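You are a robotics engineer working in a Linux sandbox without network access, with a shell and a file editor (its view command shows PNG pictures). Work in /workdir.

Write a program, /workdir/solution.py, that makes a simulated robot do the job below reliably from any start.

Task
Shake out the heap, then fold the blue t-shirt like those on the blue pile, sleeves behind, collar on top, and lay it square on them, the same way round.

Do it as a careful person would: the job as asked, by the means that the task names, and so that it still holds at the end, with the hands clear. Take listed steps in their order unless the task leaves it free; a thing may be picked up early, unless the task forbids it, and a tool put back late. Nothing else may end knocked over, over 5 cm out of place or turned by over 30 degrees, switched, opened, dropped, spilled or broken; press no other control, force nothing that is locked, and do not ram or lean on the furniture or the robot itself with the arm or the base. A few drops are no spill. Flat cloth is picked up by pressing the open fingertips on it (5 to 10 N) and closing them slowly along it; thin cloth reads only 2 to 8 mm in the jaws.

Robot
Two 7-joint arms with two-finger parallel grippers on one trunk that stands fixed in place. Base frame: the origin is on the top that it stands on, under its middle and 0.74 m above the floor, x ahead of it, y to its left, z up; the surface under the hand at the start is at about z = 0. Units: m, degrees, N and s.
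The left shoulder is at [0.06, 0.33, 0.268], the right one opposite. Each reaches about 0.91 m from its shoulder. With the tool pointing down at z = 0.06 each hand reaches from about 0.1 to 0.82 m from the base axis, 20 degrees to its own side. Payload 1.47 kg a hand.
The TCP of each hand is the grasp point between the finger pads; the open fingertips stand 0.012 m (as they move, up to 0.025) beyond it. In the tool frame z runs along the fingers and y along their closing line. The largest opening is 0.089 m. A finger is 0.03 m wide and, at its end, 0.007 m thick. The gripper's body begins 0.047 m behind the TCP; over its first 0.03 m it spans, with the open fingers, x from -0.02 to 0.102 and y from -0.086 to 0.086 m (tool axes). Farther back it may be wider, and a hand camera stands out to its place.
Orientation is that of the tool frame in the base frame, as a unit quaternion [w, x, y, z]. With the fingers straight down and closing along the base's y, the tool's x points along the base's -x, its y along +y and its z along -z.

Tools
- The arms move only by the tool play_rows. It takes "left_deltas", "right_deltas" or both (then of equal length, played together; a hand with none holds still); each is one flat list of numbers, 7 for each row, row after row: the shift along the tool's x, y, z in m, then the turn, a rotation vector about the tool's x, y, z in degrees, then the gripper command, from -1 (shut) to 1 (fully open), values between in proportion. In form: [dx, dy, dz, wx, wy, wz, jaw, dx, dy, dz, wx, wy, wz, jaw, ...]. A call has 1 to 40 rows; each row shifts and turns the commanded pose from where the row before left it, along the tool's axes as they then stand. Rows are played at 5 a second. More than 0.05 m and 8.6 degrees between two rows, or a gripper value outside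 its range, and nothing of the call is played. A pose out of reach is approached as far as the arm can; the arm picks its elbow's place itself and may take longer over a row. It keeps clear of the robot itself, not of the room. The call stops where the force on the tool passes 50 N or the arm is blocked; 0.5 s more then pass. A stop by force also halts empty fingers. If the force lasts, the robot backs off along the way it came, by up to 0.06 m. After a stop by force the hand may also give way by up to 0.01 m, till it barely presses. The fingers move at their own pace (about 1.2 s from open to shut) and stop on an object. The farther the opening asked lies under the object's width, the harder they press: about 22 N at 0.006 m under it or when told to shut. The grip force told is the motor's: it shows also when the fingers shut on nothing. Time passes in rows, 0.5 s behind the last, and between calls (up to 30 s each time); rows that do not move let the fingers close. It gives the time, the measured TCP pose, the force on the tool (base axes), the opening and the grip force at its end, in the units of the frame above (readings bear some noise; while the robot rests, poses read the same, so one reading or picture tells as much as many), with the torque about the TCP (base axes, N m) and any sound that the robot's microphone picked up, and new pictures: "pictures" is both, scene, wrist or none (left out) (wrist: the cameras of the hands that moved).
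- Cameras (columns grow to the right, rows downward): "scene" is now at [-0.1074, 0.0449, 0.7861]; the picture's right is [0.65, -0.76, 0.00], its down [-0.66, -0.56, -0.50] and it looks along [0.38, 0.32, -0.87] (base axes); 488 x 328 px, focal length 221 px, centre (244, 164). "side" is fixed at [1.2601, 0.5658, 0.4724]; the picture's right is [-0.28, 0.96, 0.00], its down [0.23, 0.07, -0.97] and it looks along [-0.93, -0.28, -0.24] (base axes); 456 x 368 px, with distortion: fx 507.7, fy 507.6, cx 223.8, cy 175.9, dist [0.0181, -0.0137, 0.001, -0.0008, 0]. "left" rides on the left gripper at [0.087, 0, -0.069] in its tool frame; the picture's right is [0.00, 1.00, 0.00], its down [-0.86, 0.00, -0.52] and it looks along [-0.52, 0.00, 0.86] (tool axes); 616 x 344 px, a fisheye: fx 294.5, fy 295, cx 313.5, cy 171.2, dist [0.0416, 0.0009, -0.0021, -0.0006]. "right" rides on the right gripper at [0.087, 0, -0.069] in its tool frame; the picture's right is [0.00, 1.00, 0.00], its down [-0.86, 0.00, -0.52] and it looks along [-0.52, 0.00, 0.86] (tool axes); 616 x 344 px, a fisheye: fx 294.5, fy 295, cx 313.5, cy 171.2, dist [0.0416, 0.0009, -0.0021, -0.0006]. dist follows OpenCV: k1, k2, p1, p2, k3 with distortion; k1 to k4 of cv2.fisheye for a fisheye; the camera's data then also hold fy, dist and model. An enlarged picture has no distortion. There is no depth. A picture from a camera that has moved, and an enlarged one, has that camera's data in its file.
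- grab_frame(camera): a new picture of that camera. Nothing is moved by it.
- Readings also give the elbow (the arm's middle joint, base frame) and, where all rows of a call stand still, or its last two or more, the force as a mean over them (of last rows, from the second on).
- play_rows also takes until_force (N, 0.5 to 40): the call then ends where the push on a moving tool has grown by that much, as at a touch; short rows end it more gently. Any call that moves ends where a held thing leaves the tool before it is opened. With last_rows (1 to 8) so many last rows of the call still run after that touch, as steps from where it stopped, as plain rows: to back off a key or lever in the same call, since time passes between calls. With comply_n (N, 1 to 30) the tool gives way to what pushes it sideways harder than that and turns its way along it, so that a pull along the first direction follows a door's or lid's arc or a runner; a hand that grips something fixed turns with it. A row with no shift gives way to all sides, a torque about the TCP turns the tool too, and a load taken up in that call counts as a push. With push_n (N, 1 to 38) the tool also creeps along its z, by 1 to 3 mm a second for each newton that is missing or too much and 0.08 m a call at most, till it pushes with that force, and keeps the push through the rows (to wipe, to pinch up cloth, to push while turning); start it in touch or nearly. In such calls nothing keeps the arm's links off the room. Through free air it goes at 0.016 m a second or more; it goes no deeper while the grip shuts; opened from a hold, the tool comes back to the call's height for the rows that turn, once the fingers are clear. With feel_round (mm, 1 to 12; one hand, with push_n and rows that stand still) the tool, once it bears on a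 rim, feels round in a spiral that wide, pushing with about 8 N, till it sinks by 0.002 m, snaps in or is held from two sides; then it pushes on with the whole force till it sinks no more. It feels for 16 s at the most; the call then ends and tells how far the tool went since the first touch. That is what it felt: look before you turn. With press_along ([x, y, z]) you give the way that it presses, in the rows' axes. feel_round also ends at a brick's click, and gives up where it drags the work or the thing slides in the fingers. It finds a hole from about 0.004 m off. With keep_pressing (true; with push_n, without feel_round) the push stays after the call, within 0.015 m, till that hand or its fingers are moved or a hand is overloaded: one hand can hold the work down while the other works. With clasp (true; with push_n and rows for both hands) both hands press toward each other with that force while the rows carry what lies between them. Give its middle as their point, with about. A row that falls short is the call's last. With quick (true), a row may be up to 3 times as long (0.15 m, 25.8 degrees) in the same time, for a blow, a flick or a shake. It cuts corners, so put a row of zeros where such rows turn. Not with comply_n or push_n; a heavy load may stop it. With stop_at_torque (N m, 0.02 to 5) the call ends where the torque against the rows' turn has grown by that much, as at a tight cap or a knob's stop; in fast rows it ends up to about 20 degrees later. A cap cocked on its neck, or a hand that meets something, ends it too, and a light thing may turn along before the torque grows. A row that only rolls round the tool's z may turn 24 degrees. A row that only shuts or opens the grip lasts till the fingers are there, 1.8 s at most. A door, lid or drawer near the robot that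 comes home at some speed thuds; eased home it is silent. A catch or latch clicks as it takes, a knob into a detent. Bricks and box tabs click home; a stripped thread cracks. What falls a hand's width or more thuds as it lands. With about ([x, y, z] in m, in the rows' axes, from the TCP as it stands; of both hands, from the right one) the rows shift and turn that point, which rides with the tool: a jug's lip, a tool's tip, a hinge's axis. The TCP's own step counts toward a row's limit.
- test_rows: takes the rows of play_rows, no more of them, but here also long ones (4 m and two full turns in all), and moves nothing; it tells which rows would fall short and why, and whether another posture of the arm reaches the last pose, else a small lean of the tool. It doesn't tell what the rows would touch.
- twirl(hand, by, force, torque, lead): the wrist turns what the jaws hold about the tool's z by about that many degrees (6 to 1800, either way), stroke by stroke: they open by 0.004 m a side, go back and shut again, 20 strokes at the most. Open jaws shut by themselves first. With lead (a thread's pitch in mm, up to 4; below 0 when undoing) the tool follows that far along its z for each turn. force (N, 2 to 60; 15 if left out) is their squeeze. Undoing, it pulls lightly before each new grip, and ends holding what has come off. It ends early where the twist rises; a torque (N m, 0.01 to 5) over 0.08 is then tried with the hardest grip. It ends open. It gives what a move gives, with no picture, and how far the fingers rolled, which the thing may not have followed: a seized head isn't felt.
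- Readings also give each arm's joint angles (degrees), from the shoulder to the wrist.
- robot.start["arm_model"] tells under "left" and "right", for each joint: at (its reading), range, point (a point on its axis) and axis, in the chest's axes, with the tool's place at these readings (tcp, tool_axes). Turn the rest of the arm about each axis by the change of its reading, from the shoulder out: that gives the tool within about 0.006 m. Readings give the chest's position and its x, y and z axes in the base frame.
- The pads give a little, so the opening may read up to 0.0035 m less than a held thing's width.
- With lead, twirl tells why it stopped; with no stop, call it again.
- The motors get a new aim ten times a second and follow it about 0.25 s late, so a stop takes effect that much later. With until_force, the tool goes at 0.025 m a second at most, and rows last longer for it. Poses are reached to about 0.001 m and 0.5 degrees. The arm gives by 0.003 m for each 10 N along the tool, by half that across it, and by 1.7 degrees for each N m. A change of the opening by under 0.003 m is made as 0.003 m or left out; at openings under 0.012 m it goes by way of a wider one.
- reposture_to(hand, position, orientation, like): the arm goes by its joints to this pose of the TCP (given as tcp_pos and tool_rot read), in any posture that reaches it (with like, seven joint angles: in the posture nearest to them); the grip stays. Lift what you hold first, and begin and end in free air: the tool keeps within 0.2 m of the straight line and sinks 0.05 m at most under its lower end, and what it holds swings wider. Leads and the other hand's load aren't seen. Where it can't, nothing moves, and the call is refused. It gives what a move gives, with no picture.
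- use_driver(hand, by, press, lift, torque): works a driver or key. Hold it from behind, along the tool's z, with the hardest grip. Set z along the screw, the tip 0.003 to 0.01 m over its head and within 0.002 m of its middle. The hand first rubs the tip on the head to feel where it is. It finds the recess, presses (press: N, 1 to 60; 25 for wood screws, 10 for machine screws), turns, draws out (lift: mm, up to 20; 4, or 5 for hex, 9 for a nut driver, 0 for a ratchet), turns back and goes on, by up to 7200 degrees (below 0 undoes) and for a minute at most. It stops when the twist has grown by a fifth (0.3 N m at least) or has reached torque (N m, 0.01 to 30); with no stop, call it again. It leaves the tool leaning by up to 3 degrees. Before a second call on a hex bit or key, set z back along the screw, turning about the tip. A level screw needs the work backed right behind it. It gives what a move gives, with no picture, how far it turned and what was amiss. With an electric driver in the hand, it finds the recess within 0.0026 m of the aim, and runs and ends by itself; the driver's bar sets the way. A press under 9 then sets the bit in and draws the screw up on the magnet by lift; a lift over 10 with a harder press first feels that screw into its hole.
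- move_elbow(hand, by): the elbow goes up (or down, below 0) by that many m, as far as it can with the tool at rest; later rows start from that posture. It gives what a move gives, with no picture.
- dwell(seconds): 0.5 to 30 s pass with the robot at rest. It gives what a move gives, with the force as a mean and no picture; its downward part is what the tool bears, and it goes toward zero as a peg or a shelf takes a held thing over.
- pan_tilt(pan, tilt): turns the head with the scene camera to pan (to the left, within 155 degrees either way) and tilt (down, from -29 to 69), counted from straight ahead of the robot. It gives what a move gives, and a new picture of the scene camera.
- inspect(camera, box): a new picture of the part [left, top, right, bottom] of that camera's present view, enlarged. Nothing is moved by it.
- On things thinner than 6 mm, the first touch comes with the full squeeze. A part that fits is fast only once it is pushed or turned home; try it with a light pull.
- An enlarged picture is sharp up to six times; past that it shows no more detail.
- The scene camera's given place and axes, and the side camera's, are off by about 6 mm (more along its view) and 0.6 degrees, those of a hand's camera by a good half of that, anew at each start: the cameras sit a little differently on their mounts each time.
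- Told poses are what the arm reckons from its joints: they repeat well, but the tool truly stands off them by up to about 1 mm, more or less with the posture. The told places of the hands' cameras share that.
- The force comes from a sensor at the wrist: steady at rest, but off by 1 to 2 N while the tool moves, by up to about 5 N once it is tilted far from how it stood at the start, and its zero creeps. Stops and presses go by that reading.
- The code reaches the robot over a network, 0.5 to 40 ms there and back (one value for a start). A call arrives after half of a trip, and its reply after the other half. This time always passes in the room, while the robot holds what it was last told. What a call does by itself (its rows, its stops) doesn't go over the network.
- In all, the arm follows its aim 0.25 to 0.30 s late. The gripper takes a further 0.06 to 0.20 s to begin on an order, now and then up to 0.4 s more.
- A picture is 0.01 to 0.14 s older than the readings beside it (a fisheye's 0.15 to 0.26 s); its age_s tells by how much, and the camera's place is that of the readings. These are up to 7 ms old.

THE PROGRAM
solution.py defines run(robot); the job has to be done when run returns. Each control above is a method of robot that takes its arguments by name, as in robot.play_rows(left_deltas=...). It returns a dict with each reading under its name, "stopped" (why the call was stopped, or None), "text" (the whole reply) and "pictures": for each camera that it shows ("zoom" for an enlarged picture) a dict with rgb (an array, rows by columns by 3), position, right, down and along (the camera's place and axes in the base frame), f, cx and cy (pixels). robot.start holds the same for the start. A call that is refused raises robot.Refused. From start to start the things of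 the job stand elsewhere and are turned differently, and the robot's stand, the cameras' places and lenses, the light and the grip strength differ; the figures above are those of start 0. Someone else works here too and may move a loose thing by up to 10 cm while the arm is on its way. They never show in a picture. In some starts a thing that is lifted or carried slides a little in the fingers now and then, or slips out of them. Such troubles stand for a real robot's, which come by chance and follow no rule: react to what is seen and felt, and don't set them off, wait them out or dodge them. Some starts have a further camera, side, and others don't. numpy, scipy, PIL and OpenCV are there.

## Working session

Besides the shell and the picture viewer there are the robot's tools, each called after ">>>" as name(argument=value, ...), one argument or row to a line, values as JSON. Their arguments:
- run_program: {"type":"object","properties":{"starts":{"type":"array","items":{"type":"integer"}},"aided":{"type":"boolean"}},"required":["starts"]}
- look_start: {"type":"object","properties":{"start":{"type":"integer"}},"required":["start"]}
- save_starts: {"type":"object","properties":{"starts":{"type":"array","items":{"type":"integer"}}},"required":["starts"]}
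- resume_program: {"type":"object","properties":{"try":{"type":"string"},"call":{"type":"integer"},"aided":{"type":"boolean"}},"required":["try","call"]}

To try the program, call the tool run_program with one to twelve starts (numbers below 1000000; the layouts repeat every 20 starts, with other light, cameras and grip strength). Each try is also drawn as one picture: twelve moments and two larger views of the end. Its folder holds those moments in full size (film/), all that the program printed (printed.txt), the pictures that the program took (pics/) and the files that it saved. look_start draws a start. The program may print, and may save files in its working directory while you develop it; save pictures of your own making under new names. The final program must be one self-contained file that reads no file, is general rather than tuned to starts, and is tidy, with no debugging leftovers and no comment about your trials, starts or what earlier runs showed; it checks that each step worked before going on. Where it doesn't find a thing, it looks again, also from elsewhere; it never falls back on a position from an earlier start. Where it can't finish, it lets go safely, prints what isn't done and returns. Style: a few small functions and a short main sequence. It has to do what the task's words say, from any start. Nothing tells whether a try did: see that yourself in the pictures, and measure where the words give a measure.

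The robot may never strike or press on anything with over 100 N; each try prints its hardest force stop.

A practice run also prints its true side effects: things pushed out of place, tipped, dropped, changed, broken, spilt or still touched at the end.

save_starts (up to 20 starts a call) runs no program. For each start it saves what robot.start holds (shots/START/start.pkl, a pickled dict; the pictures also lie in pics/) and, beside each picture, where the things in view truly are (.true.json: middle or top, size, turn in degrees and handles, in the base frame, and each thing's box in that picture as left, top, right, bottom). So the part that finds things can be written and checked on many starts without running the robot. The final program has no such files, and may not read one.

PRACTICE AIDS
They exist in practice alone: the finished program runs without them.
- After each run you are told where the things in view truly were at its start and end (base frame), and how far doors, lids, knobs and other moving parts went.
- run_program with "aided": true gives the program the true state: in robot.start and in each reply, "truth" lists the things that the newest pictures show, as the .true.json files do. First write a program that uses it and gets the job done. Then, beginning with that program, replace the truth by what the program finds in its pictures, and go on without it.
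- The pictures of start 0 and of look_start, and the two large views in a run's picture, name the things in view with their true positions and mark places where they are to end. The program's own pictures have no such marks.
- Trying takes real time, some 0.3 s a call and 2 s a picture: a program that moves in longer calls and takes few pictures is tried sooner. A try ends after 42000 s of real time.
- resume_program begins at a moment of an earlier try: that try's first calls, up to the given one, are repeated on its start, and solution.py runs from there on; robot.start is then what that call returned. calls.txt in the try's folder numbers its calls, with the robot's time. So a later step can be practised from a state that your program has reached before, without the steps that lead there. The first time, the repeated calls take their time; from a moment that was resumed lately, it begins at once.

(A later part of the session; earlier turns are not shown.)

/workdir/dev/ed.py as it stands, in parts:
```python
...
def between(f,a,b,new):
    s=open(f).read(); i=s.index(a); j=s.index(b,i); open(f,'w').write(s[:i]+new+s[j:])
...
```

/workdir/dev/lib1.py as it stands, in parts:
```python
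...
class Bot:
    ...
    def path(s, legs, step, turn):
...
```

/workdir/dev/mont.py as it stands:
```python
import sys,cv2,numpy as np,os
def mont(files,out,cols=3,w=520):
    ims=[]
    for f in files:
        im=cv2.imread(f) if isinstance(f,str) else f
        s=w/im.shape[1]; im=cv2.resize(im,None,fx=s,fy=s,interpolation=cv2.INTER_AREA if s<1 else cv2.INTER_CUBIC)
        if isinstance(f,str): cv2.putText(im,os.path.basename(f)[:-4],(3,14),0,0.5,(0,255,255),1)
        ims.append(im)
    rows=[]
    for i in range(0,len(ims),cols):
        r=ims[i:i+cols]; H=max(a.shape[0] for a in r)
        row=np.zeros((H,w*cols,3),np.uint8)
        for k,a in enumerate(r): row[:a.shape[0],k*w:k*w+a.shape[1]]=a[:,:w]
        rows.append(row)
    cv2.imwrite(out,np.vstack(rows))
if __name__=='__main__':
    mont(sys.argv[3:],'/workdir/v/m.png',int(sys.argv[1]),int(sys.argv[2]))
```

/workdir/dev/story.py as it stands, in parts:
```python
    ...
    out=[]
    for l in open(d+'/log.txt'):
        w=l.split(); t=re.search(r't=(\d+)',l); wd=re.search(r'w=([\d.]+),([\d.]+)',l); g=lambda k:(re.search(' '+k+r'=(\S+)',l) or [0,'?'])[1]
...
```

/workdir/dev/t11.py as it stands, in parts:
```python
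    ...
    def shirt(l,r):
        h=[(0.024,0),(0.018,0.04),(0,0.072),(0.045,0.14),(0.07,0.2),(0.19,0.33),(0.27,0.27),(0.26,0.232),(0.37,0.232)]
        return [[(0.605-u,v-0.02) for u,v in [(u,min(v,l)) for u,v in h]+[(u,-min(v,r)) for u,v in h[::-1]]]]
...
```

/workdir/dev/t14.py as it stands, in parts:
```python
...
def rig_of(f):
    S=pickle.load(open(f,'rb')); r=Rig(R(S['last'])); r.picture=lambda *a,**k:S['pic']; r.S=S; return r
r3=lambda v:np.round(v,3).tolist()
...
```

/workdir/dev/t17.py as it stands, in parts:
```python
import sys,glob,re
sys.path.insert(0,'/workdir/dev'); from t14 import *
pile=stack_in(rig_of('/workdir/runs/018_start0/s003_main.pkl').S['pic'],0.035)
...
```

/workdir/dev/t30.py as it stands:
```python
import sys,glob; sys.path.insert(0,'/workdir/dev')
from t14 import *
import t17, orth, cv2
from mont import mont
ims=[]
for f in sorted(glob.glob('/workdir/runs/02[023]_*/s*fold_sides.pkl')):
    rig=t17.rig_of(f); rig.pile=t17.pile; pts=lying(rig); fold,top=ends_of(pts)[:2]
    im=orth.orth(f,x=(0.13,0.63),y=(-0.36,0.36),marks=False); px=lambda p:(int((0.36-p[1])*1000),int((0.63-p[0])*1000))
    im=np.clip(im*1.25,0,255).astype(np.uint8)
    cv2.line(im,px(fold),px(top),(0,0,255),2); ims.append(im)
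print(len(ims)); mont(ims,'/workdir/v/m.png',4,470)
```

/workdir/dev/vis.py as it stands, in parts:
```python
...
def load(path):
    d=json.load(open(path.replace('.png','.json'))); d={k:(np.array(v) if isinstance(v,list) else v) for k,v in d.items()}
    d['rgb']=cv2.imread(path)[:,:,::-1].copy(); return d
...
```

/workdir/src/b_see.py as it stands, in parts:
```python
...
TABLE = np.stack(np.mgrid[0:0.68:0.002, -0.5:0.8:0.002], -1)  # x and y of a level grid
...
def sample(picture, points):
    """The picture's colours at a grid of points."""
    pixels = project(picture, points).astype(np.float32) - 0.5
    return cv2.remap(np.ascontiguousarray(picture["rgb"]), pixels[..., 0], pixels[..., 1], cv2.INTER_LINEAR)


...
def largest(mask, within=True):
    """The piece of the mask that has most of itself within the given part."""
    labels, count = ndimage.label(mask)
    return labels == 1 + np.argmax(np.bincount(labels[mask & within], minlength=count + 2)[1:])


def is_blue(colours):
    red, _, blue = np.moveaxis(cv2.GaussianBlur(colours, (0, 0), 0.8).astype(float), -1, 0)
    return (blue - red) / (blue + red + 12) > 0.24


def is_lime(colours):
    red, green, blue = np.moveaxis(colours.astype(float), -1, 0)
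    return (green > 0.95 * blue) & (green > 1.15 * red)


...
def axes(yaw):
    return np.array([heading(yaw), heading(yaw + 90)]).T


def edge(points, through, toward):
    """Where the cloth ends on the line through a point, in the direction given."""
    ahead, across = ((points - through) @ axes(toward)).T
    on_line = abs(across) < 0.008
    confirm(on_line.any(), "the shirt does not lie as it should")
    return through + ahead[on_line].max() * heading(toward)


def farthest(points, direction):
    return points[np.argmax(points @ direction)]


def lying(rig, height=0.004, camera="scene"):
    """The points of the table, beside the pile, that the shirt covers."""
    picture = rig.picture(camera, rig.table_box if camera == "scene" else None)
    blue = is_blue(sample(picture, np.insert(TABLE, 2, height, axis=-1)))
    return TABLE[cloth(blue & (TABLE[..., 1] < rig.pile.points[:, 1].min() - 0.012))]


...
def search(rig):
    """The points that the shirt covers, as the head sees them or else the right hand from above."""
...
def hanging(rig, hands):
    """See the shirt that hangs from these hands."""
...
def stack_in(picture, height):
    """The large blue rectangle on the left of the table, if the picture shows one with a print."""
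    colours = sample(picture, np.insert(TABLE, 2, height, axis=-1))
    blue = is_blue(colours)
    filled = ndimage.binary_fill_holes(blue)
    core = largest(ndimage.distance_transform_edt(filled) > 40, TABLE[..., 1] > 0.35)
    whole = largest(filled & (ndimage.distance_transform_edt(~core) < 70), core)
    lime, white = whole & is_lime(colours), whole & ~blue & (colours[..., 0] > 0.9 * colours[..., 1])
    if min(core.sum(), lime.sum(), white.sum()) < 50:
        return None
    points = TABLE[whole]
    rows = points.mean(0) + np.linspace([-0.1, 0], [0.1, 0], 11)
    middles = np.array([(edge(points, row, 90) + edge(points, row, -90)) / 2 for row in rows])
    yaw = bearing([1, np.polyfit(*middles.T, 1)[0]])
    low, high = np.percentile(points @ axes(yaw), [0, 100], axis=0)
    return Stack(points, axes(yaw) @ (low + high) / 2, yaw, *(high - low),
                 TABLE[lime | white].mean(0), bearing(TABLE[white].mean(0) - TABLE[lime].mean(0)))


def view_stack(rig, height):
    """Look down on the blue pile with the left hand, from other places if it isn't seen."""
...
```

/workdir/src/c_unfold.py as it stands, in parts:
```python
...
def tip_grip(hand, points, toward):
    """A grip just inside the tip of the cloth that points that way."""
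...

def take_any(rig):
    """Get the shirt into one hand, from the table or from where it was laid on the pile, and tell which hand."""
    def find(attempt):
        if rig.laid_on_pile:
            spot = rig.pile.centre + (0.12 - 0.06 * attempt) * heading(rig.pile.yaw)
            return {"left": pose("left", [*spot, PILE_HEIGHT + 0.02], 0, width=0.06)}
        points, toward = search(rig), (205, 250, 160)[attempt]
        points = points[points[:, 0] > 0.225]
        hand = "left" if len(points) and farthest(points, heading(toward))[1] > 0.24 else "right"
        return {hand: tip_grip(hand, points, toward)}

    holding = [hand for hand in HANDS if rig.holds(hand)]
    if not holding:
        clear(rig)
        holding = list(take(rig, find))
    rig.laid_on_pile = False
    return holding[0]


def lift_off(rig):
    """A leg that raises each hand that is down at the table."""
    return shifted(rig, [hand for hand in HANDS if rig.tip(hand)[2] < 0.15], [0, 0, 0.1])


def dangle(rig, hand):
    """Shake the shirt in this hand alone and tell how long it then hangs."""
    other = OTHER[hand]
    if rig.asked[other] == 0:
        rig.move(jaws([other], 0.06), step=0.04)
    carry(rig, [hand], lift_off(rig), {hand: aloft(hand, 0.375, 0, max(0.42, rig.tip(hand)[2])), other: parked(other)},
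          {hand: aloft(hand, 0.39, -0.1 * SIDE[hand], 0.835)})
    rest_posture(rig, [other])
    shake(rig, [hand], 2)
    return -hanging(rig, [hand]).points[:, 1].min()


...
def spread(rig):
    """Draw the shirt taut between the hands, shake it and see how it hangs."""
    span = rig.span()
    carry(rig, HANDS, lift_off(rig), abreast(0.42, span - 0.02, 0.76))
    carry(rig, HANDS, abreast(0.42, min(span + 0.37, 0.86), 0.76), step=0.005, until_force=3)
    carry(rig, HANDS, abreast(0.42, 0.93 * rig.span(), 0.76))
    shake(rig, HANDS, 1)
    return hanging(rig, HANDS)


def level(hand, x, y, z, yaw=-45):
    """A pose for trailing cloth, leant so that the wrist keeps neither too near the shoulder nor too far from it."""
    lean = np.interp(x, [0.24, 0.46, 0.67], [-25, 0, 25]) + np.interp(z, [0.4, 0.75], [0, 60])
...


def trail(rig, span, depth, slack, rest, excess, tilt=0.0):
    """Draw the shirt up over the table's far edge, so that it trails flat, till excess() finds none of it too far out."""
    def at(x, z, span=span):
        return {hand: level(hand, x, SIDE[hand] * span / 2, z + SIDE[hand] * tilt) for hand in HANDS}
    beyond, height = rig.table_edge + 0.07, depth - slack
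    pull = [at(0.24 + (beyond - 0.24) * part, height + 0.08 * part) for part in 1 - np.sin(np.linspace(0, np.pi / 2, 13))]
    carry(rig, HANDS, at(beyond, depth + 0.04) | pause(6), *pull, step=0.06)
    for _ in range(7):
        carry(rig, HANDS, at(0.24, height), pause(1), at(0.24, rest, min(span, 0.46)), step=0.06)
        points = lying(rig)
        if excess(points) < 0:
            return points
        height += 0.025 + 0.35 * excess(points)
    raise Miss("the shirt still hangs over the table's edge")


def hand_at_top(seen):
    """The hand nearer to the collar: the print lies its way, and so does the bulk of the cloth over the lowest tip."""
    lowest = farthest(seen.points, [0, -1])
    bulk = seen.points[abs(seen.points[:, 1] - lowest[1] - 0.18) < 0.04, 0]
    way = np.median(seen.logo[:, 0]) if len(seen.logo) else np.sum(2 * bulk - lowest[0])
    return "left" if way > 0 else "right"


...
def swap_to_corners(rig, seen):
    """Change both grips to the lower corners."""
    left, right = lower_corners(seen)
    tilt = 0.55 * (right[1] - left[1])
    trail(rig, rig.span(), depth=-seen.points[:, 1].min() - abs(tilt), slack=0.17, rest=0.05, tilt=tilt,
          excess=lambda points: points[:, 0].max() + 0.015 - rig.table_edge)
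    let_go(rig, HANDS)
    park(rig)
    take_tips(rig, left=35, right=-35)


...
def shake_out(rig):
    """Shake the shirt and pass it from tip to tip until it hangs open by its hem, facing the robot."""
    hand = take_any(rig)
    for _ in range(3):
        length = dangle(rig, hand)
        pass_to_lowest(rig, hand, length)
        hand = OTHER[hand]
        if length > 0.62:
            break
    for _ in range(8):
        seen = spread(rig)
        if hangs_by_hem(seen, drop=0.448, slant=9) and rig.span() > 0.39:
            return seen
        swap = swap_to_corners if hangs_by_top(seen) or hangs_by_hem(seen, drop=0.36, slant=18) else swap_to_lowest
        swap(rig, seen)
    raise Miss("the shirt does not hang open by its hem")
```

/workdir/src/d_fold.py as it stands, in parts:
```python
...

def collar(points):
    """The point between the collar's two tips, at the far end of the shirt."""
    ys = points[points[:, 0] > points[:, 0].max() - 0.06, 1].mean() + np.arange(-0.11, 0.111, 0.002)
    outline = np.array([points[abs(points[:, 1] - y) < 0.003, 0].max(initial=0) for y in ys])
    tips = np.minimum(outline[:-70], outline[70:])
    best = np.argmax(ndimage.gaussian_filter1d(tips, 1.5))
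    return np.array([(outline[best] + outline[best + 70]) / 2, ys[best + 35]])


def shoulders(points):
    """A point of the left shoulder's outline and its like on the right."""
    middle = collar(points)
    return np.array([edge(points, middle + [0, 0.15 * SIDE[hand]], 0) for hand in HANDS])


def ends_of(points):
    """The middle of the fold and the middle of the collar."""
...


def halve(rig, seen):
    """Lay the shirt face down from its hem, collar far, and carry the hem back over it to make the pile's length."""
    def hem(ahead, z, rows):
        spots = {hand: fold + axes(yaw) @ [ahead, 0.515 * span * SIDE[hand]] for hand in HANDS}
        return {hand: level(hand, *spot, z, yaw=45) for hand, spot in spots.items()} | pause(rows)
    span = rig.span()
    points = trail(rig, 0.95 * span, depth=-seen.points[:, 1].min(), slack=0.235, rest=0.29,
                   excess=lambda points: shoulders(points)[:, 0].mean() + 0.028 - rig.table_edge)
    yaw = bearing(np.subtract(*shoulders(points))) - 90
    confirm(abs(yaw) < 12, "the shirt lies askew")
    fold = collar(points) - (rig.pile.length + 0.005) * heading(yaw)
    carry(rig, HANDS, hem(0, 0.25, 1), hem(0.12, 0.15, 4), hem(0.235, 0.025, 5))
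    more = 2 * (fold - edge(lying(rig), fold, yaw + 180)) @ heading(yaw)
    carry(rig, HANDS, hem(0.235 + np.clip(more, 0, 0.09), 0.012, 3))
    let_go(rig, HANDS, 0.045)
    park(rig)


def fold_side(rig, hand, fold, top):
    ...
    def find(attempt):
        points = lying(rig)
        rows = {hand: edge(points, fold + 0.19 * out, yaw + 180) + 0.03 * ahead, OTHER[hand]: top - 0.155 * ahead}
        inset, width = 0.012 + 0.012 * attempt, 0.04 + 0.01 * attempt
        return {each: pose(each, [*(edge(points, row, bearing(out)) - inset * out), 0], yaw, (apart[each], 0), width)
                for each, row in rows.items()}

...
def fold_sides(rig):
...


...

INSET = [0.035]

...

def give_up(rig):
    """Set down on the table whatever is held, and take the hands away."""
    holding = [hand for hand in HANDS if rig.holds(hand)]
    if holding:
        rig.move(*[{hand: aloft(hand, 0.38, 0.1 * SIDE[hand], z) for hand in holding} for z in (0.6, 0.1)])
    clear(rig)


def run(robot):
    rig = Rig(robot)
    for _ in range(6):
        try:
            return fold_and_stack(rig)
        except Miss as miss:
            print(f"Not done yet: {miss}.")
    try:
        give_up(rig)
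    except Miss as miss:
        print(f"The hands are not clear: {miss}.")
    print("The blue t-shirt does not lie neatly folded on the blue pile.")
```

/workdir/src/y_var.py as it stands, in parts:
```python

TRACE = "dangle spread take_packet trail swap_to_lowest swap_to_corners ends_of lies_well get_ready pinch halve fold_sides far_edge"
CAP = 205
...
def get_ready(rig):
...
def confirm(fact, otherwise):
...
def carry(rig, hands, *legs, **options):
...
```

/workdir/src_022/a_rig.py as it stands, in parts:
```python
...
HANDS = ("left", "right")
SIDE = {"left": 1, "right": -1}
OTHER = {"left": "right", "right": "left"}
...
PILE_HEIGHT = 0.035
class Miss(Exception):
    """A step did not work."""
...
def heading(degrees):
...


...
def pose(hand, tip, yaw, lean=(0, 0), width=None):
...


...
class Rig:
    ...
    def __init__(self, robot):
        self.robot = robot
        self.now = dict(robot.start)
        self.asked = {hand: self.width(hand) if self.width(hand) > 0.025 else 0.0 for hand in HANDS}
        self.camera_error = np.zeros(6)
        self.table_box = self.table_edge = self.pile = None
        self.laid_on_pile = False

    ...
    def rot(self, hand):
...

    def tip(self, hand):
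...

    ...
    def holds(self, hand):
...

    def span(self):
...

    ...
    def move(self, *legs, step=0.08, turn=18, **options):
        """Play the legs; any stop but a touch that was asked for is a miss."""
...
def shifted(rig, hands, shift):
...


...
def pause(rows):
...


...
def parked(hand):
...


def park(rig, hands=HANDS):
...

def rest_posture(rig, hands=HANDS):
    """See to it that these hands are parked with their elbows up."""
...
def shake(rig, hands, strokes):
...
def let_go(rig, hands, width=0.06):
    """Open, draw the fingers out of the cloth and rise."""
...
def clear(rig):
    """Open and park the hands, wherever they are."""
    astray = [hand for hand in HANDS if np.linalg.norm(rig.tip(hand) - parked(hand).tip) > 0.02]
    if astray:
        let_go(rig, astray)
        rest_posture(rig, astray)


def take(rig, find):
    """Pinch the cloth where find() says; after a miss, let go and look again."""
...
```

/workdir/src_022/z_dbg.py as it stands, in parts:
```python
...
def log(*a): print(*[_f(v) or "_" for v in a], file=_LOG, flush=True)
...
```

View /workdir/v/m.png

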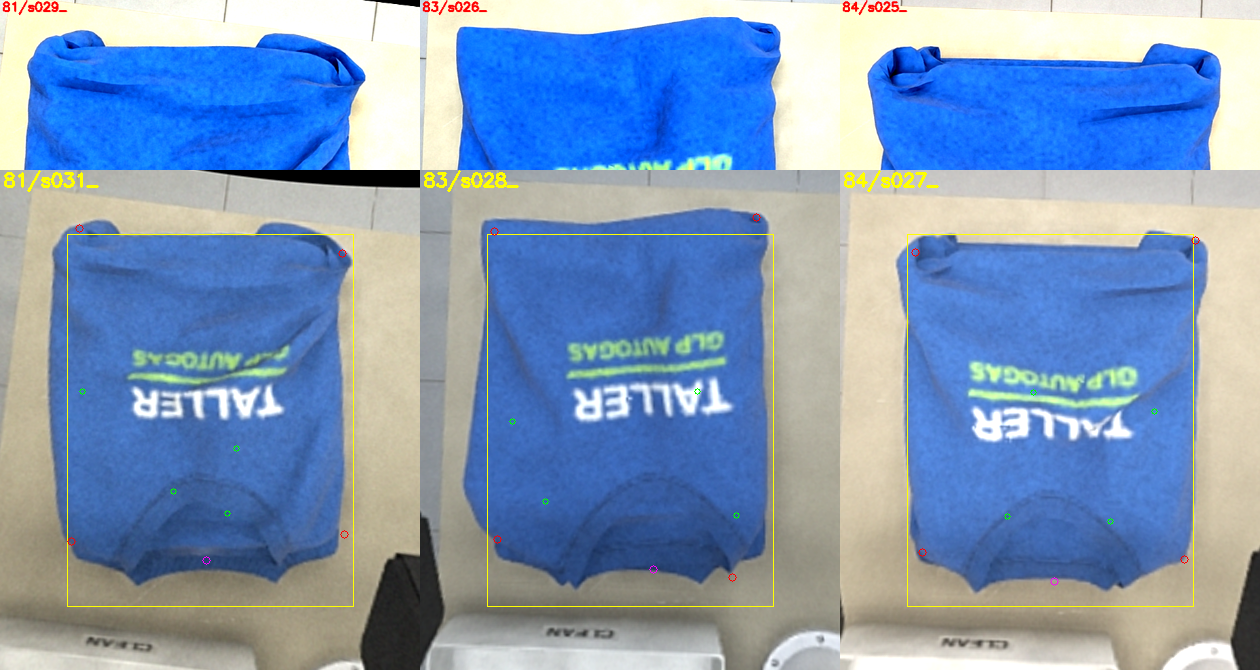

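```bash
cd /workdir && head -c 600 runs/023_start104/calls.txt; echo; cat > dev/t31.py <<'E'
import sys,glob,re; sys.path.insert(0,'/workdir/dev')
from t14 import *
import t17
for r in sys.argv[1:]:
    fs=sorted(glob.glob(r+'/s*.pkl')); a=[f for f in fs if 'fold_sides' in f][-1]; f=[f for f in fs[fs.index(a):] if 'find' in f][-1]
    L=open(r+'/log.txt').read(); v=int(re.search(r'VARIANT (\d)',L)[1]); inset=(0.035,0.024)[v] if '023' in r else 0.035
    rig=t17.rig_of(f); rig.pile=t17.pile; points=lying(rig,0.01); fold,top=ends_of(points); o=[]
    for hand in HANDS:
        side=edge(points, fold + [0.04, 0], 90 * SIDE[hand]); g=pose(hand, [*(edge(points, side - [0, inset * SIDE[hand]], 180) + [0.019, 0]), 0.008],90 - 8 * SIDE[hand], (14, 0), 0.052)
        o+=[r3(g.tip[:2]),np.round(np.degrees(np.arcsin(g.rot.apply([0,0,1])[:2]))).tolist()]
    t=L[:L.index('take_packet t')].split('\n'); print(r[-8:],inset,*o,[x for x in t if 'force' in x][-1],re.search(r'take_packet t=\S+ (\S+)',L)[1])
E
python dev/t31.py runs/023_start{101,102,103,104,105,106,108,110,115} runs/022_start{81,83,84}
```

```text
1 4.5 s reposture_to
2 7.3 s reposture_to
3 8.5 s pan_tilt
4 10.6 s play_rows
5 10.7 s inspect
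6 13.4 s play_rows
7 13.5 s inspect
8 15.4 s play_rows
9 15.4 s grab_frame
10 16.5 s play_rows
11 16.5 s inspect
12 19.9 s play_rows
13 22.1 s play_rows
14 25.5 s play_rows
15 28.9 s play_rows
16 28.9 s grab_frame
17 33.9 s play_rows
18 33.9 s inspect
19 36.9 s play_rows
20 39.1 s play_rows
21 41.4 s play_rows
22 44.7 s play_rows
23 48.3 s play_rows
24 48.3 s grab_frame
25 52.0 s play_rows
26 52.0 s inspect
27 54.8 s play_rows
28 60.4 s play_rows
29 63.1 s play_rows
30 69.5 s play_rows
31 70.3 s play
start101 0.035 [0.219, 0.111] [13.0, 2.0] [0.217, -0.099] [14.0, 0.0]   force 0.008 9.200 0.009 8.500 w=0.008,0.0084
start102 0.024 [0.185, 0.124] [11.0, 5.0] [0.195, -0.11] [12.0, -3.0]   force 0.006 9.000 0.006 7.500 w=0.006,0.0047
start103 0.024 [0.241, 0.11] [14.0, 0.0] [0.221, -0.12] [12.0, -3.0]   force 0.008 9.300 0.008 8.900 w=0.0088,0.0077
start104 0.024 [0.211, 0.134] [9.0, 6.0] [0.211, -0.102] [14.0, 0.0]   force 0.010 8.500 0.008 9.400 w=0.0067,0.0071
start105 0.035 [0.235, 0.087] [14.0, 0.0] [0.223, -0.109] [14.0, 0.0]   force 0.008 7.600 0.008 8.900 w=0.008,0.0088
start106 0.024 [0.185, 0.106] [12.0, 3.0] [0.157, -0.116] [12.0, -5.0]   force 0.011 9.100 0.010 9.200 w=0.0087,0.0087
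start108 0.024 [0.253, 0.098] [14.0, 0.0] [0.241, -0.122] [13.0, -1.0]   force 0.008 8.200 0.008 8.700 w=0.0077,0.0088
start110 0.035 [0.183, 0.091] [14.0, 0.0] [0.177, -0.127] [10.0, -7.0]   force 0.013 9.900 0.016 8.800 w=0.0079,0.0048
start115 0.035 [0.227, 0.083] [14.0, 0.0] [0.207, -0.125] [11.0, -5.0]   force 0.008 8.100 0.008 9.200 w=0.0042,0.008
_start81 0.035 [0.203, 0.099] [14.0, 0.0] [0.201, -0.103] [13.0, -2.0]   force 0.009 9.900 0.009 8.800 w=0.0088,0.0071
_start83 0.035 [0.225, 0.111] [13.0, 2.0] [0.219, -0.105] [14.0, 0.0]   force 0.010 9.000 0.007 9.500 w=0.0047,0.0073
_start84 0.035 [0.233, 0.119] [13.0, 2.0] [0.229, -0.113] [13.0, -2.0]   force 0.008 8.300 0.008 8.400 w=0.0072,0.0065
```

```bash
cd /workdir && cp -r src src_023 && cat > /tmp/e.py <<'E'
import sys; sys.path.insert(0,'/workdir/dev'); from ed import *
sub(A,'''    """Open and park the hands, wherever they are."""
    astray = [hand for hand in HANDS if np.linalg.norm(rig.tip(hand) - parked(hand).tip) > 0.02]
    if astray:
        let_go(rig, astray)
        rest_posture(rig, astray)''','''    """Open and park the hands, wherever they are; the one that reaches farther across goes first."""
    astray = [hand for hand in HANDS if np.linalg.norm(rig.tip(hand) - parked(hand).tip) > 0.02]
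    if astray:
        let_go(rig, astray)
        rest_posture(rig, sorted(astray, key=lambda hand: SIDE[hand] * rig.tip(hand)[1]))''')
between(C,'def take_any','def lift_off','''def take_any(rig):
    """Get the shirt into one hand, from the table or from the pile if it was brought there, and tell which hand."""
    def find(attempt):
        if rig.over_pile and (attempt < 2 or len(lying(rig)) < 200):
            spot = rig.pile.centre + (0.12 - 0.1 * attempt) * heading(rig.pile.yaw)
            return {"left": pose("left", [*spot, PILE_HEIGHT + 0.02], 0, width=0.06)}
        points, toward = search(rig), (205, 250, 160)[attempt]
        points = points[points[:, 0] > 0.225]
        hand = "left" if len(points) and farthest(points, heading(toward))[1] > 0.24 else "right"
        return {hand: tip_grip(hand, points, toward)}

    holding = [hand for hand in HANDS if rig.holds(hand) and rig.tip(hand)[2] > 0.15]
    if not holding:
        clear(rig)
        holding = list(take(rig, find))
    return holding[0]


''')
sub(C,'''    rest_posture(rig, [other])
    shake(rig, [hand], 2)''','''    rig.over_pile = False
    rest_posture(rig, [other])
    shake(rig, [hand], 2)''')
sub(A,'self.laid_on_pile = False','self.over_pile = False')
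between(C,'def trail','def hand_at_top','''def trail(rig, span, depth, height, rest, excess, tilt=0.0):
    """Draw the shirt up over the table's far edge, so that it trails flat, till excess() finds none of it too far out.

    The hands pull at that height, and higher each time; to let the shirt be seen, they sink to the x and z of rest.
    """
    def at(x, z, span=span):
        return {hand: level(hand, x, SIDE[hand] * span / 2, z + SIDE[hand] * tilt) for hand in HANDS}
    beyond = rig.table_edge + 0.07
    pull = [at(0.24 + (beyond - 0.24) * part, height + 0.08 * part) for part in 1 - np.sin(np.linspace(0, np.pi / 2, 13))]
    carry(rig, HANDS, at(beyond, depth + 0.04) | pause(6), *pull, step=0.06)
    for _ in range(7):
        carry(rig, HANDS, at(0.24, height), pause(1), at(*rest, min(span, 0.46)), step=0.06)
        points = lying(rig)
        if excess(points) < 0:
            return points
        height += 0.014 + 0.65 * excess(points)
    raise Miss("the shirt still hangs over the table's edge")


''')
sub(C,'''    trail(rig, rig.span(), depth=-seen.points[:, 1].min() - abs(tilt), slack=0.17, rest=0.05, tilt=tilt,
''','''    depth = -seen.points[:, 1].min() - abs(tilt)
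    trail(rig, rig.span(), depth, height=depth - 0.17, rest=(0.24, 0.05), tilt=tilt,
''')
sub(C,'''    for _ in range(8):
        seen = spread(rig)
''','''    for _ in range(6):
        seen = spread(rig)
        confirm(rig.span() > 0.33, "the shirt is twisted")
''')
between(D,'def collar','def shoulders','''def collar(points):
    """The point between the collar's two tips, at the far end of the shirt."""
    ys = points[points[:, 0] > points[:, 0].max() - 0.2, 1].mean() + np.arange(-0.12, 0.121, 0.002)
    outline = np.array([points[abs(points[:, 1] - y) < 0.003, 0].max(initial=0) for y in ys])
    tips, notch = (outline[:-72] + outline[72:]) / 2, outline[36:-36]
    best = np.argmax(ndimage.gaussian_filter1d(2 * tips - notch, 1.5))
    return np.array([tips[best], ys[best + 36]])


''')
sub(D,'''    span = rig.span()
    points = trail(rig, 0.95 * span, depth=-seen.points[:, 1].min(), slack=0.235, rest=0.29,
''','''    span, depth = rig.span(), -seen.points[:, 1].min()
    points = trail(rig, 0.95 * span, depth, height=0.2 + 0.31 * depth, rest=(0.22, 0.3),
''')
sub(D,'''    carry(rig, HANDS, hem(0.235 + np.clip(more, 0, 0.09), 0.012, 3))
''','''    confirm(more > 0.02, "the shirt is bunched at its fold")
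    carry(rig, HANDS, hem(0.235 + min(more, 0.09), 0.012, 3))
''')
sub(D,'''        rows = {hand: edge(points, fold + 0.19 * out, yaw + 180) + 0.03 * ahead, OTHER[hand]: top - 0.155 * ahead}
''','''        corner = edge(points, fold + 0.19 * out, yaw + 180)
        rows = {hand: corner + 0.03 * ahead, OTHER[hand]: corner + 0.2 * ahead}
''')
between(D,'INSET = [0.035]','def give_up','''GRIP = {"lean": 14, "twist": 8}


def take_packet(rig):
    """Take the folded shirt by its fold, through the flaps; tell its length and each hand's offset from its middle.

    The right hand pinches aslant, to make up for how it has to lean when it reaches over to the pile.
    """
    def find(attempt):
        points = lying(rig, 0.01)
        fold, top = ends_of(points)
        sides = {hand: edge(points, fold + [0.04, 0], 90 * SIDE[hand]) for hand in HANDS}
        confirm(abs(sides["left"][1] - sides["right"][1] - rig.pile.width) < 0.035, "the folded shirt is not as wide as the pile")
        packet.update(length=top[0] - fold[0], middle=fold[1])
        yaws = {"left": 82, "right": 90 + GRIP["twist"]}
        return {hand: pose(hand, [*(edge(points, side - [0, 0.032 * SIDE[hand]], 180) + [0.019, 0]), 0.008],
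                           yaws[hand], GRIP["lean"] * heading(yaws[hand] - 90), 0.052) for hand, side in sides.items()}
    packet = {}
    take(rig, find)
    return packet["length"], {hand: rig.tip(hand)[1] - packet["middle"] for hand in HANDS}


def hangs_folded(seen, length):
    """Whether the fold runs taut between the hands, with the print facing the robot under it."""
    top, bottom = np.percentile(seen.points[abs(seen.points[:, 0]) < 0.02, 1], [100, 0])
    return top > -0.025 and abs(bottom + length - 0.03) < 0.05 and len(seen.logo) > 50


def lay_on_pile(rig):
    """Turn the folded shirt face up on to the pile: the collar lands first, the fold is carried on over it."""
    pile = rig.pile = view_stack(rig, PILE_HEIGHT)
    park(rig, ["left"])
    length, offsets = take_packet(rig)

    def at(short, z, rows, centre=pile.centre):
        """The fold so far short of its place; the hands lean as they must to reach and to keep clear of each other."""
        leans = {"left": (np.interp(short, [0, 0.14], [-35, 0]), np.interp(short, [0.14, 0.33], [0, 8])),
                 "right": (np.interp(short, [0.06, 0.33], [0, -18]), np.interp(z, [0.13, 0.4], [40, max(22, GRIP["twist"])]))}
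        trims = {"left": (0.004, 0.003), "right": (-0.008, -0.013 + 0.0002 * (GRIP["twist"] - 8))}
        spots = {hand: centre + axes(pile.yaw) @ np.add([length / 2 - 0.04 - short, offsets[hand]], trims[hand]) for hand in HANDS}
        return {hand: pose(hand, [*spots[hand], z], pile.yaw + 90, leans[hand]) for hand in HANDS} | pause(rows)
    carry(rig, HANDS, shifted(rig, HANDS, [0.02, 0, 0.08]), at(0.12, length + 0.05, 9, centre=[pile.centre[0], 0]), pause(2))
    confirm(hangs_folded(hanging(rig, HANDS), length), "the folded shirt sags between the hands")
    rig.over_pile = True
    carry(rig, HANDS, at(0.14, length + 0.09, 16), at(0.33, length + 0.075, 7), pause(2))
    carry(rig, HANDS, at(0.34, length + 0.025, 2), at(0.19, 0.27, 5), at(0.06, 0.13, 5), at(0, PILE_HEIGHT + 0.04, 4))
    let_go(rig, HANDS, 0.035)
    rig.move({"right": pose("right", [0.5, 0.05, 0.3], 60, (0, 20)), "left": pose("left", [0.45, 0.55, 0.25], 45)})
    park(rig)


def on_pile(rig, ahead, aside, height, rows=1):
    spot = rig.pile.centre + axes(rig.pile.yaw) @ [ahead, aside]
    return {"left": pose("left", [*spot, PILE_HEIGHT + height], rig.pile.yaw, width=0.05)} | pause(rows)


def stroke(rig, ahead, aside, height, by=0.0):
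    """Legs that set the left fingertips down on the laid shirt, slide them so far toward its fold and lift them."""
    slide = [on_pile(rig, ahead + by, aside, height, 4), pause(1)] if by else []
    return [on_pile(rig, ahead, aside, 0.075), pause(1), on_pile(rig, ahead, aside, height, 2), pause(1),
            *slide, on_pile(rig, ahead + by, aside, 0.075), pause(1)]


def smooth(rig):
    """Stroke the wrinkles out over the fold, and pat the shirt down where the flaps lie under it."""
    end = rig.pile.length / 2
    legs = [leg for aside in (0.04, -0.04) for leg in stroke(rig, end - 0.05, aside, 0.014, by=0.03)]
    for aside in -0.088, 0.088:
        legs += [leg for ahead in np.linspace(end - 0.03, 0.07 - end, 6) for leg in stroke(rig, ahead, aside, 0.018)]
    rig.move(*legs)


def overhangs(stack, pile):
    """How far the stack reaches beyond the pile, all along its fold and all along each of its sides."""
    points = (stack.points - pile.centre) @ axes(pile.yaw)
    fold = [edge(points, [0, y], 0)[0] - pile.length / 2 for y in np.linspace(-0.11, 0.11, 23)]
    return [fold, *([edge(points, [x, 0], 90 * side)[1] * side - pile.width / 2 for x in np.linspace(-0.1, 0.15, 26)] for side in (1, -1))]


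def lies_well(rig):
    """Whether the shirt lies on the pile, within its edges, with nothing sticking out and reading the same way."""
    try:
        pile, now = rig.pile, view_stack(rig, PILE_HEIGHT + 0.022)
        sides = overhangs(now, pile)
    except Miss:
        return False
    finally:
        park(rig, ["left"])
    beyond, sticking_out = max(np.median(side) for side in sides), max(max(side) - np.median(side) for side in sides)
    logo_off = np.linalg.norm(now.logo - pile.logo)
    return beyond < 0.02 and sticking_out < 0.016 and logo_off < 0.03 and heading(now.way) @ heading(pile.way) > 0.98


def fold_and_stack(rig):
    if rig.pile is None:
        get_ready(rig)
    halve(rig, shake_out(rig))
    fold_sides(rig)
    lay_on_pile(rig)
    smooth(rig)
    confirm(lies_well(rig), "the shirt does not lie like those on the pile")


''')
sub(D,'''    for _ in range(6):
        try:
            return fold_and_stack(rig)
        except Miss as miss:
            print(f"Not done yet: {miss}.")
''','''    for _ in range(12):
        try:
            return fold_and_stack(rig)
        except Miss as miss:
            print(f"Not done yet: {miss}.")
        if rig.now["time"] > 900:
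            break
''')
E
python /tmp/e.py && python dev/t30.py && cat > dev/t32.py <<'E'
import sys,glob,re; sys.path.insert(0,'/workdir/dev')
from t14 import *
import t17
for r in sys.argv[1:]:
    vs=sorted(glob.glob(r+'/s*view_stack.pkl')); pile=stack_in(rig_of(vs[-2]).S['pic'],0.035); now=stack_in(rig_of(vs[-1]).S['pic'],0.057)
    s=overhangs(now,pile); mm=lambda v:np.round(1000*np.array(v)).astype(int).tolist()
    f=sorted(glob.glob(r+'/s*packet.pkl'))[0]; rig=rig_of(f); rig.pile=pile; rig.table_edge=0.6; seen=hanging(rig,HANDS)
    near=-((now.points-pile.centre)@axes(pile.yaw))[:,0].min()-pile.length/2
    print(r[-8:],'pile',mm([pile.length,pile.width]),'med',mm([np.median(x) for x in s]),'out',mm([max(x)-np.median(x) for x in s]),'near',mm(near),'logo',mm((now.logo-pile.logo)@axes(pile.yaw)),round((now.way-pile.way+180)%360-180,1),'| hang',mm(np.percentile(seen.points[abs(seen.points[:, 0]) < 0.02, 1], [100, 0])),len(seen.logo),mm(np.median(seen.logo,axis=0)))
E
python dev/t32.py runs/023_start{101,102,103,104,105,106,108,110,115}
```

```text
14
start101 pile [350, 280] med [-2, -5, 4] out [18, 2, 9] near 1 logo [5, -17] 5.5 | hang [17, -351] 344 [0, -147]
start102 pile [351, 280] med [-7, 11, 27] out [4, 8, 28] near 22 logo [-9, -17] 0.7 | hang [13, -351] 299 [-3, -155]Traceback (most recent call last):
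  File "/workdir/dev/t32.py", line 6, in <module>
    s=overhangs(now,pile); mm=lambda v:np.round(1000*np.array(v)).astype(int).tolist()
  File "<string>", line 792, in overhangs
AttributeError: 'NoneType' object has no attribute 'centre'
```

View /workdir/v/m.png

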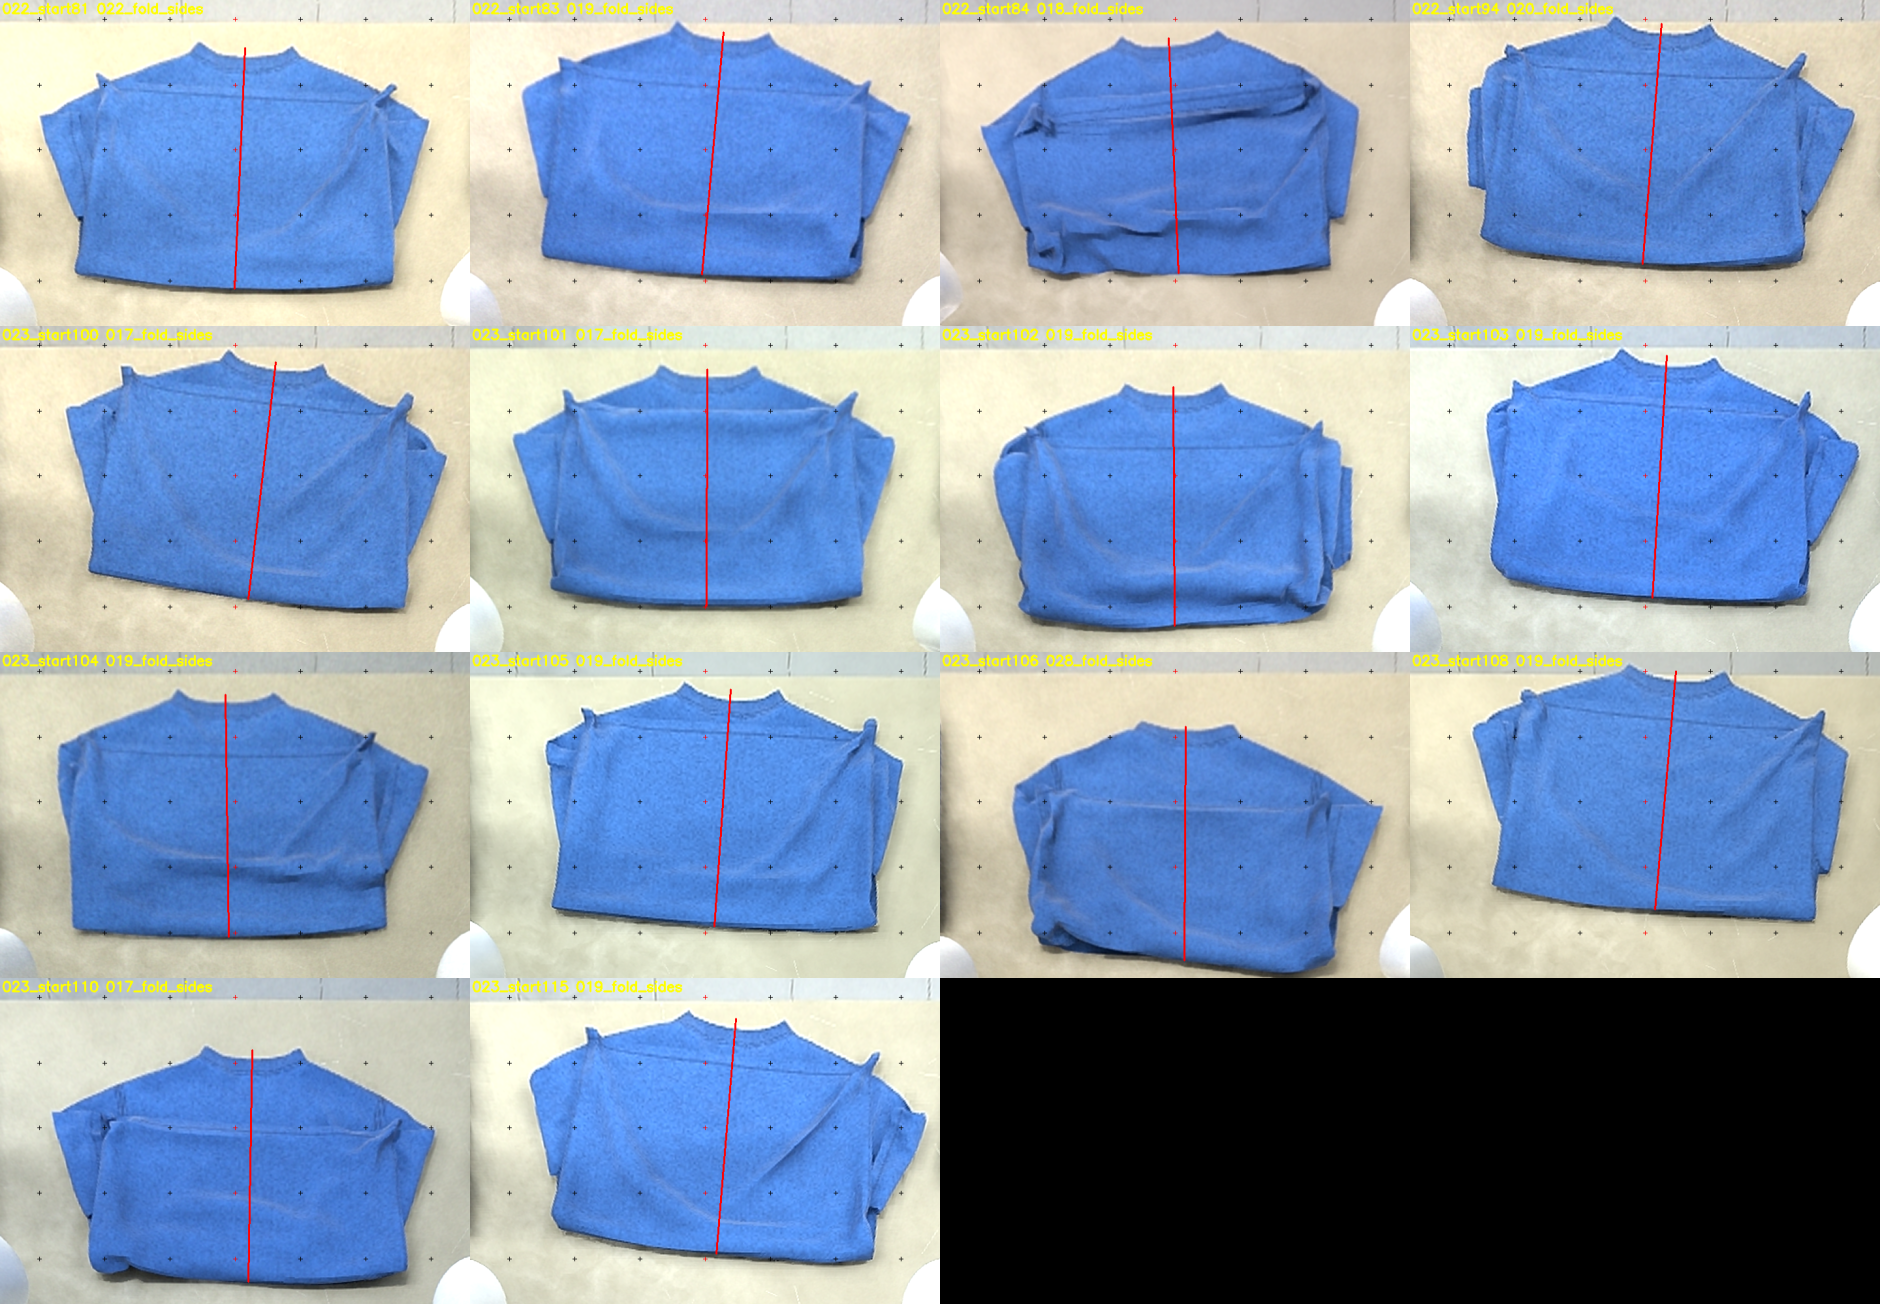

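```bash
cd /workdir && cat > dev/t33.py <<'E'
import sys,glob,re; sys.path.insert(0,'/workdir/dev')
from t14 import *
rows=[]
for f in sorted(glob.glob('/workdir/runs/0[12][0239]_*/s*view_stack.pkl')):
    picture=rig_of(f).S['pic']; colours = sample(picture, np.insert(TABLE, 2, 0.04, axis=-1)); blue = is_blue(colours)
    filled = ndimage.binary_fill_holes(blue); core = largest(ndimage.distance_transform_edt(filled) > 40, TABLE[..., 1] > 0.35)
    whole = largest(filled & (ndimage.distance_transform_edt(~core) < 70), core)
    lime, white = whole & is_lime(colours), whole & ~blue & (colours[..., 0] > 0.9 * colours[..., 1])
    hole=colours[whole&~blue].astype(float); k=np.argsort(hole[:,2]/hole[:,1])
    rows.append((min(lime.sum(),white.sum()),f[14:-15],core.sum(),lime.sum(),white.sum(),np.median(colours[core&blue],axis=0),hole[k[:60]].mean(0).round(),hole[np.argsort(-hole[:,0])[:60]].mean(0).round()))
rows.sort(key=lambda r:r[0])
for r in rows[:8]+rows[-2:]: print(*r[1:])
print(len(rows))
E
python dev/t33.py
```

```text
023_start103/s035 5978 755 2 [ 57. 103. 173.] [138. 199. 147.] [215. 242. 255.]
023_start103/s034 7315 745 14 [ 58. 104. 184.] [141. 203. 149.] [224. 250. 255.]
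023_start103/s036 7265 753 73 [ 63. 112. 196.] [148. 214. 159.] [232. 254. 255.]
023_start103/s003 4967 729 86 [ 55. 101. 180.] [151. 213. 142.] [227. 251. 255.]
023_start103/s022 4984 737 149 [ 57. 103. 183.] [156. 219. 144.] [232. 254. 255.]
022_start95/s003 4598 758 206 [ 50.  88. 153.] [138. 189. 116.] [207. 227. 242.]
019_start46/s003 4856 773 280 [ 45.  81. 142.] [123. 172. 113.] [191. 207. 220.]
023_start104/s034 6941 828 306 [ 51.  89. 150.] [126. 176. 118.] [206. 223. 234.]
022_start82/s003 4369 888 737 [ 69. 104. 161.] [180. 218. 126.] [255. 254. 251.]
019_start50/s003 4570 945 780 [ 63.  95. 146.] [171. 207. 115.] [252. 246. 236.]
74
```

```bash
cd /workdir && cat > /tmp/e.py <<'E'
import sys; sys.path.insert(0,'/workdir/dev'); from ed import *
sub(B,'''    lime, white = whole & is_lime(colours), whole & ~blue & (colours[..., 0] > 0.9 * colours[..., 1])
''','''    lime = whole & ~blue & (colours[..., 1] > 1.15 * colours[..., 2])
    white = whole & ~blue & ~ndimage.binary_dilation(lime, iterations=4)
''')
sub(B,'TABLE[lime | white].mean(0)','TABLE[whole & ~blue].mean(0)')
E
python /tmp/e.py; sed -i 's/^    lime, white = .*/    lime = whole \& ~blue \& (colours[..., 1] > 1.15 * colours[..., 2]); white = whole \& ~blue \& ~ndimage.binary_dilation(lime, iterations=4)/' dev/t33.py; python dev/t33.py; sed -i 's/vs\[-2\]/vs[1]/' dev/t32.py; python dev/t32.py runs/023_start{101,102,103,104,105,106,108,110,115}
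```

```text
023_start103/s036 7265 294 796 [ 63. 112. 196.] [148. 214. 159.] [232. 254. 255.]
023_start103/s035 5978 295 782 [ 57. 103. 173.] [138. 199. 147.] [215. 242. 255.]
023_start103/s034 7315 304 787 [ 58. 104. 184.] [141. 203. 149.] [224. 250. 255.]
023_start110/s032 6305 380 1000 [ 44.  72. 123.] [114. 153. 104.] [180. 188. 197.]
023_start103/s003 4967 450 713 [ 55. 101. 180.] [151. 213. 142.] [227. 251. 255.]
022_start97/s003 4740 452 780 [ 55.  95. 163.] [144. 193. 128.] [216. 226. 241.]
022_start81/s031 6337 455 974 [ 54.  86. 140.] [133. 175. 113.] [216. 222. 222.]
023_start103/s022 4984 457 723 [ 57. 103. 183.] [156. 219. 144.] [232. 254. 255.]
019_start45/s003 4602 694 974 [ 60.  94. 144.] [155. 191. 111.] [217. 222. 222.]
019_start50/s003 4570 702 1073 [ 63.  95. 146.] [171. 207. 115.] [252. 246. 236.]
74
start101 pile [350, 280] med [-2, -5, 4] out [18, 2, 9] near 1 logo [5, -18] 7.6 | hang [17, -351] 344 [0, -147]
start102 pile [351, 280] med [-7, 11, 27] out [4, 8, 28] near 22 logo [-10, -17] 0.7 | hang [13, -351] 299 [-3, -155]
start103 pile [356, 283] med [-3, 2, 15] out [12, 7, 8] near 0 logo [9, -15] 2.4 | hang [13, -359] 240 [-8, -139]
start104 pile [352, 281] med [4, 4, 10] out [5, 2, 3] near -2 logo [7, -13] 6.1 | hang [12, -368] 308 [-7, -144]
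start105 pile [346, 278] med [-6, -14, 10] out [4, 6, 2] near -6 logo [3, -20] 3.2 | hang [19, -357] 297 [5, -133]
start106 pile [350, 280] med [-6, 6, 4] out [20, 2, 6] near 7 logo [0, -5] -8.0 | hang [10, -362] 274 [5, -162]
start108 pile [345, 275] med [4, -2, 4] out [13, 4, 3] near -4 logo [10, -14] 3.8 | hang [17, -315] 250 [-5, -143]
start110 pile [352, 281] med [-6, 11, 1] out [1, 3, 20] near -11 logo [-18, 10] -3.6 | hang [-75, -295] 0 [-9223372036854775808, -9223372036854775808]
start115 pile [353, 283] med [-2, 2, 7] out [17, 12, 3] near 6 logo [-3, -5] 9.3 | hang [18, -354] 236 [16, -142]
numpy/_core/fromnumeric.py:3860: RuntimeWarning: Mean of empty slice.
  return _methods._mean(a, axis=axis, dtype=dtype,
numpy/_core/_methods.py:136: RuntimeWarning: invalid value encountered in divide
  ret = um.true_divide(
/workdir/dev/t32.py:6: RuntimeWarning: invalid value encountered in cast
  s=overhangs(now,pile); mm=lambda v:np.round(1000*np.array(v)).astype(int).tolist()
```

```bash
cd /workdir && python - <<'E'
import glob,pickle
for r in sorted(glob.glob('runs/023_*')):
    o=[]
    for f in sorted(glob.glob(r+'/s*.pkl')):
        t=pickle.load(open(f,'rb'))['truth'].get('folded blue t-shirt')
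        if t:
            v=(t['centre'],t['yaw'])
            if not o or o[-1][1]!=v: o.append((f.split('/')[-1][:4],v))
    print(r[-3:],o)
E
python dev/t22.py both runs/023_start{105,104,101}
```

```text
100 [('s001', ([0.37, 0.521, 0.029], 89.0))]
101 [('s001', ([0.371, 0.526, 0.029], 97.0))]
102 [('s001', ([0.353, 0.535, 0.029], 89.0))]
103 [('s001', ([0.351, 0.543, 0.029], 92.0))]
104 [('s001', ([0.36, 0.517, 0.029], 92.0))]
105 [('s001', ([0.371, 0.505, 0.029], 90.0))]
106 [('s001', ([0.354, 0.493, 0.029], 91.0))]
107 [('s001', ([0.36, 0.526, 0.029], 92.0))]
108 [('s001', ([0.383, 0.527, 0.029], 91.0))]
109 [('s001', ([0.365, 0.506, 0.029], 88.0))]
110 [('s001', ([0.352, 0.53, 0.029], 92.0))]
115 [('s001', ([0.385, 0.504, 0.029], 91.0))]
```

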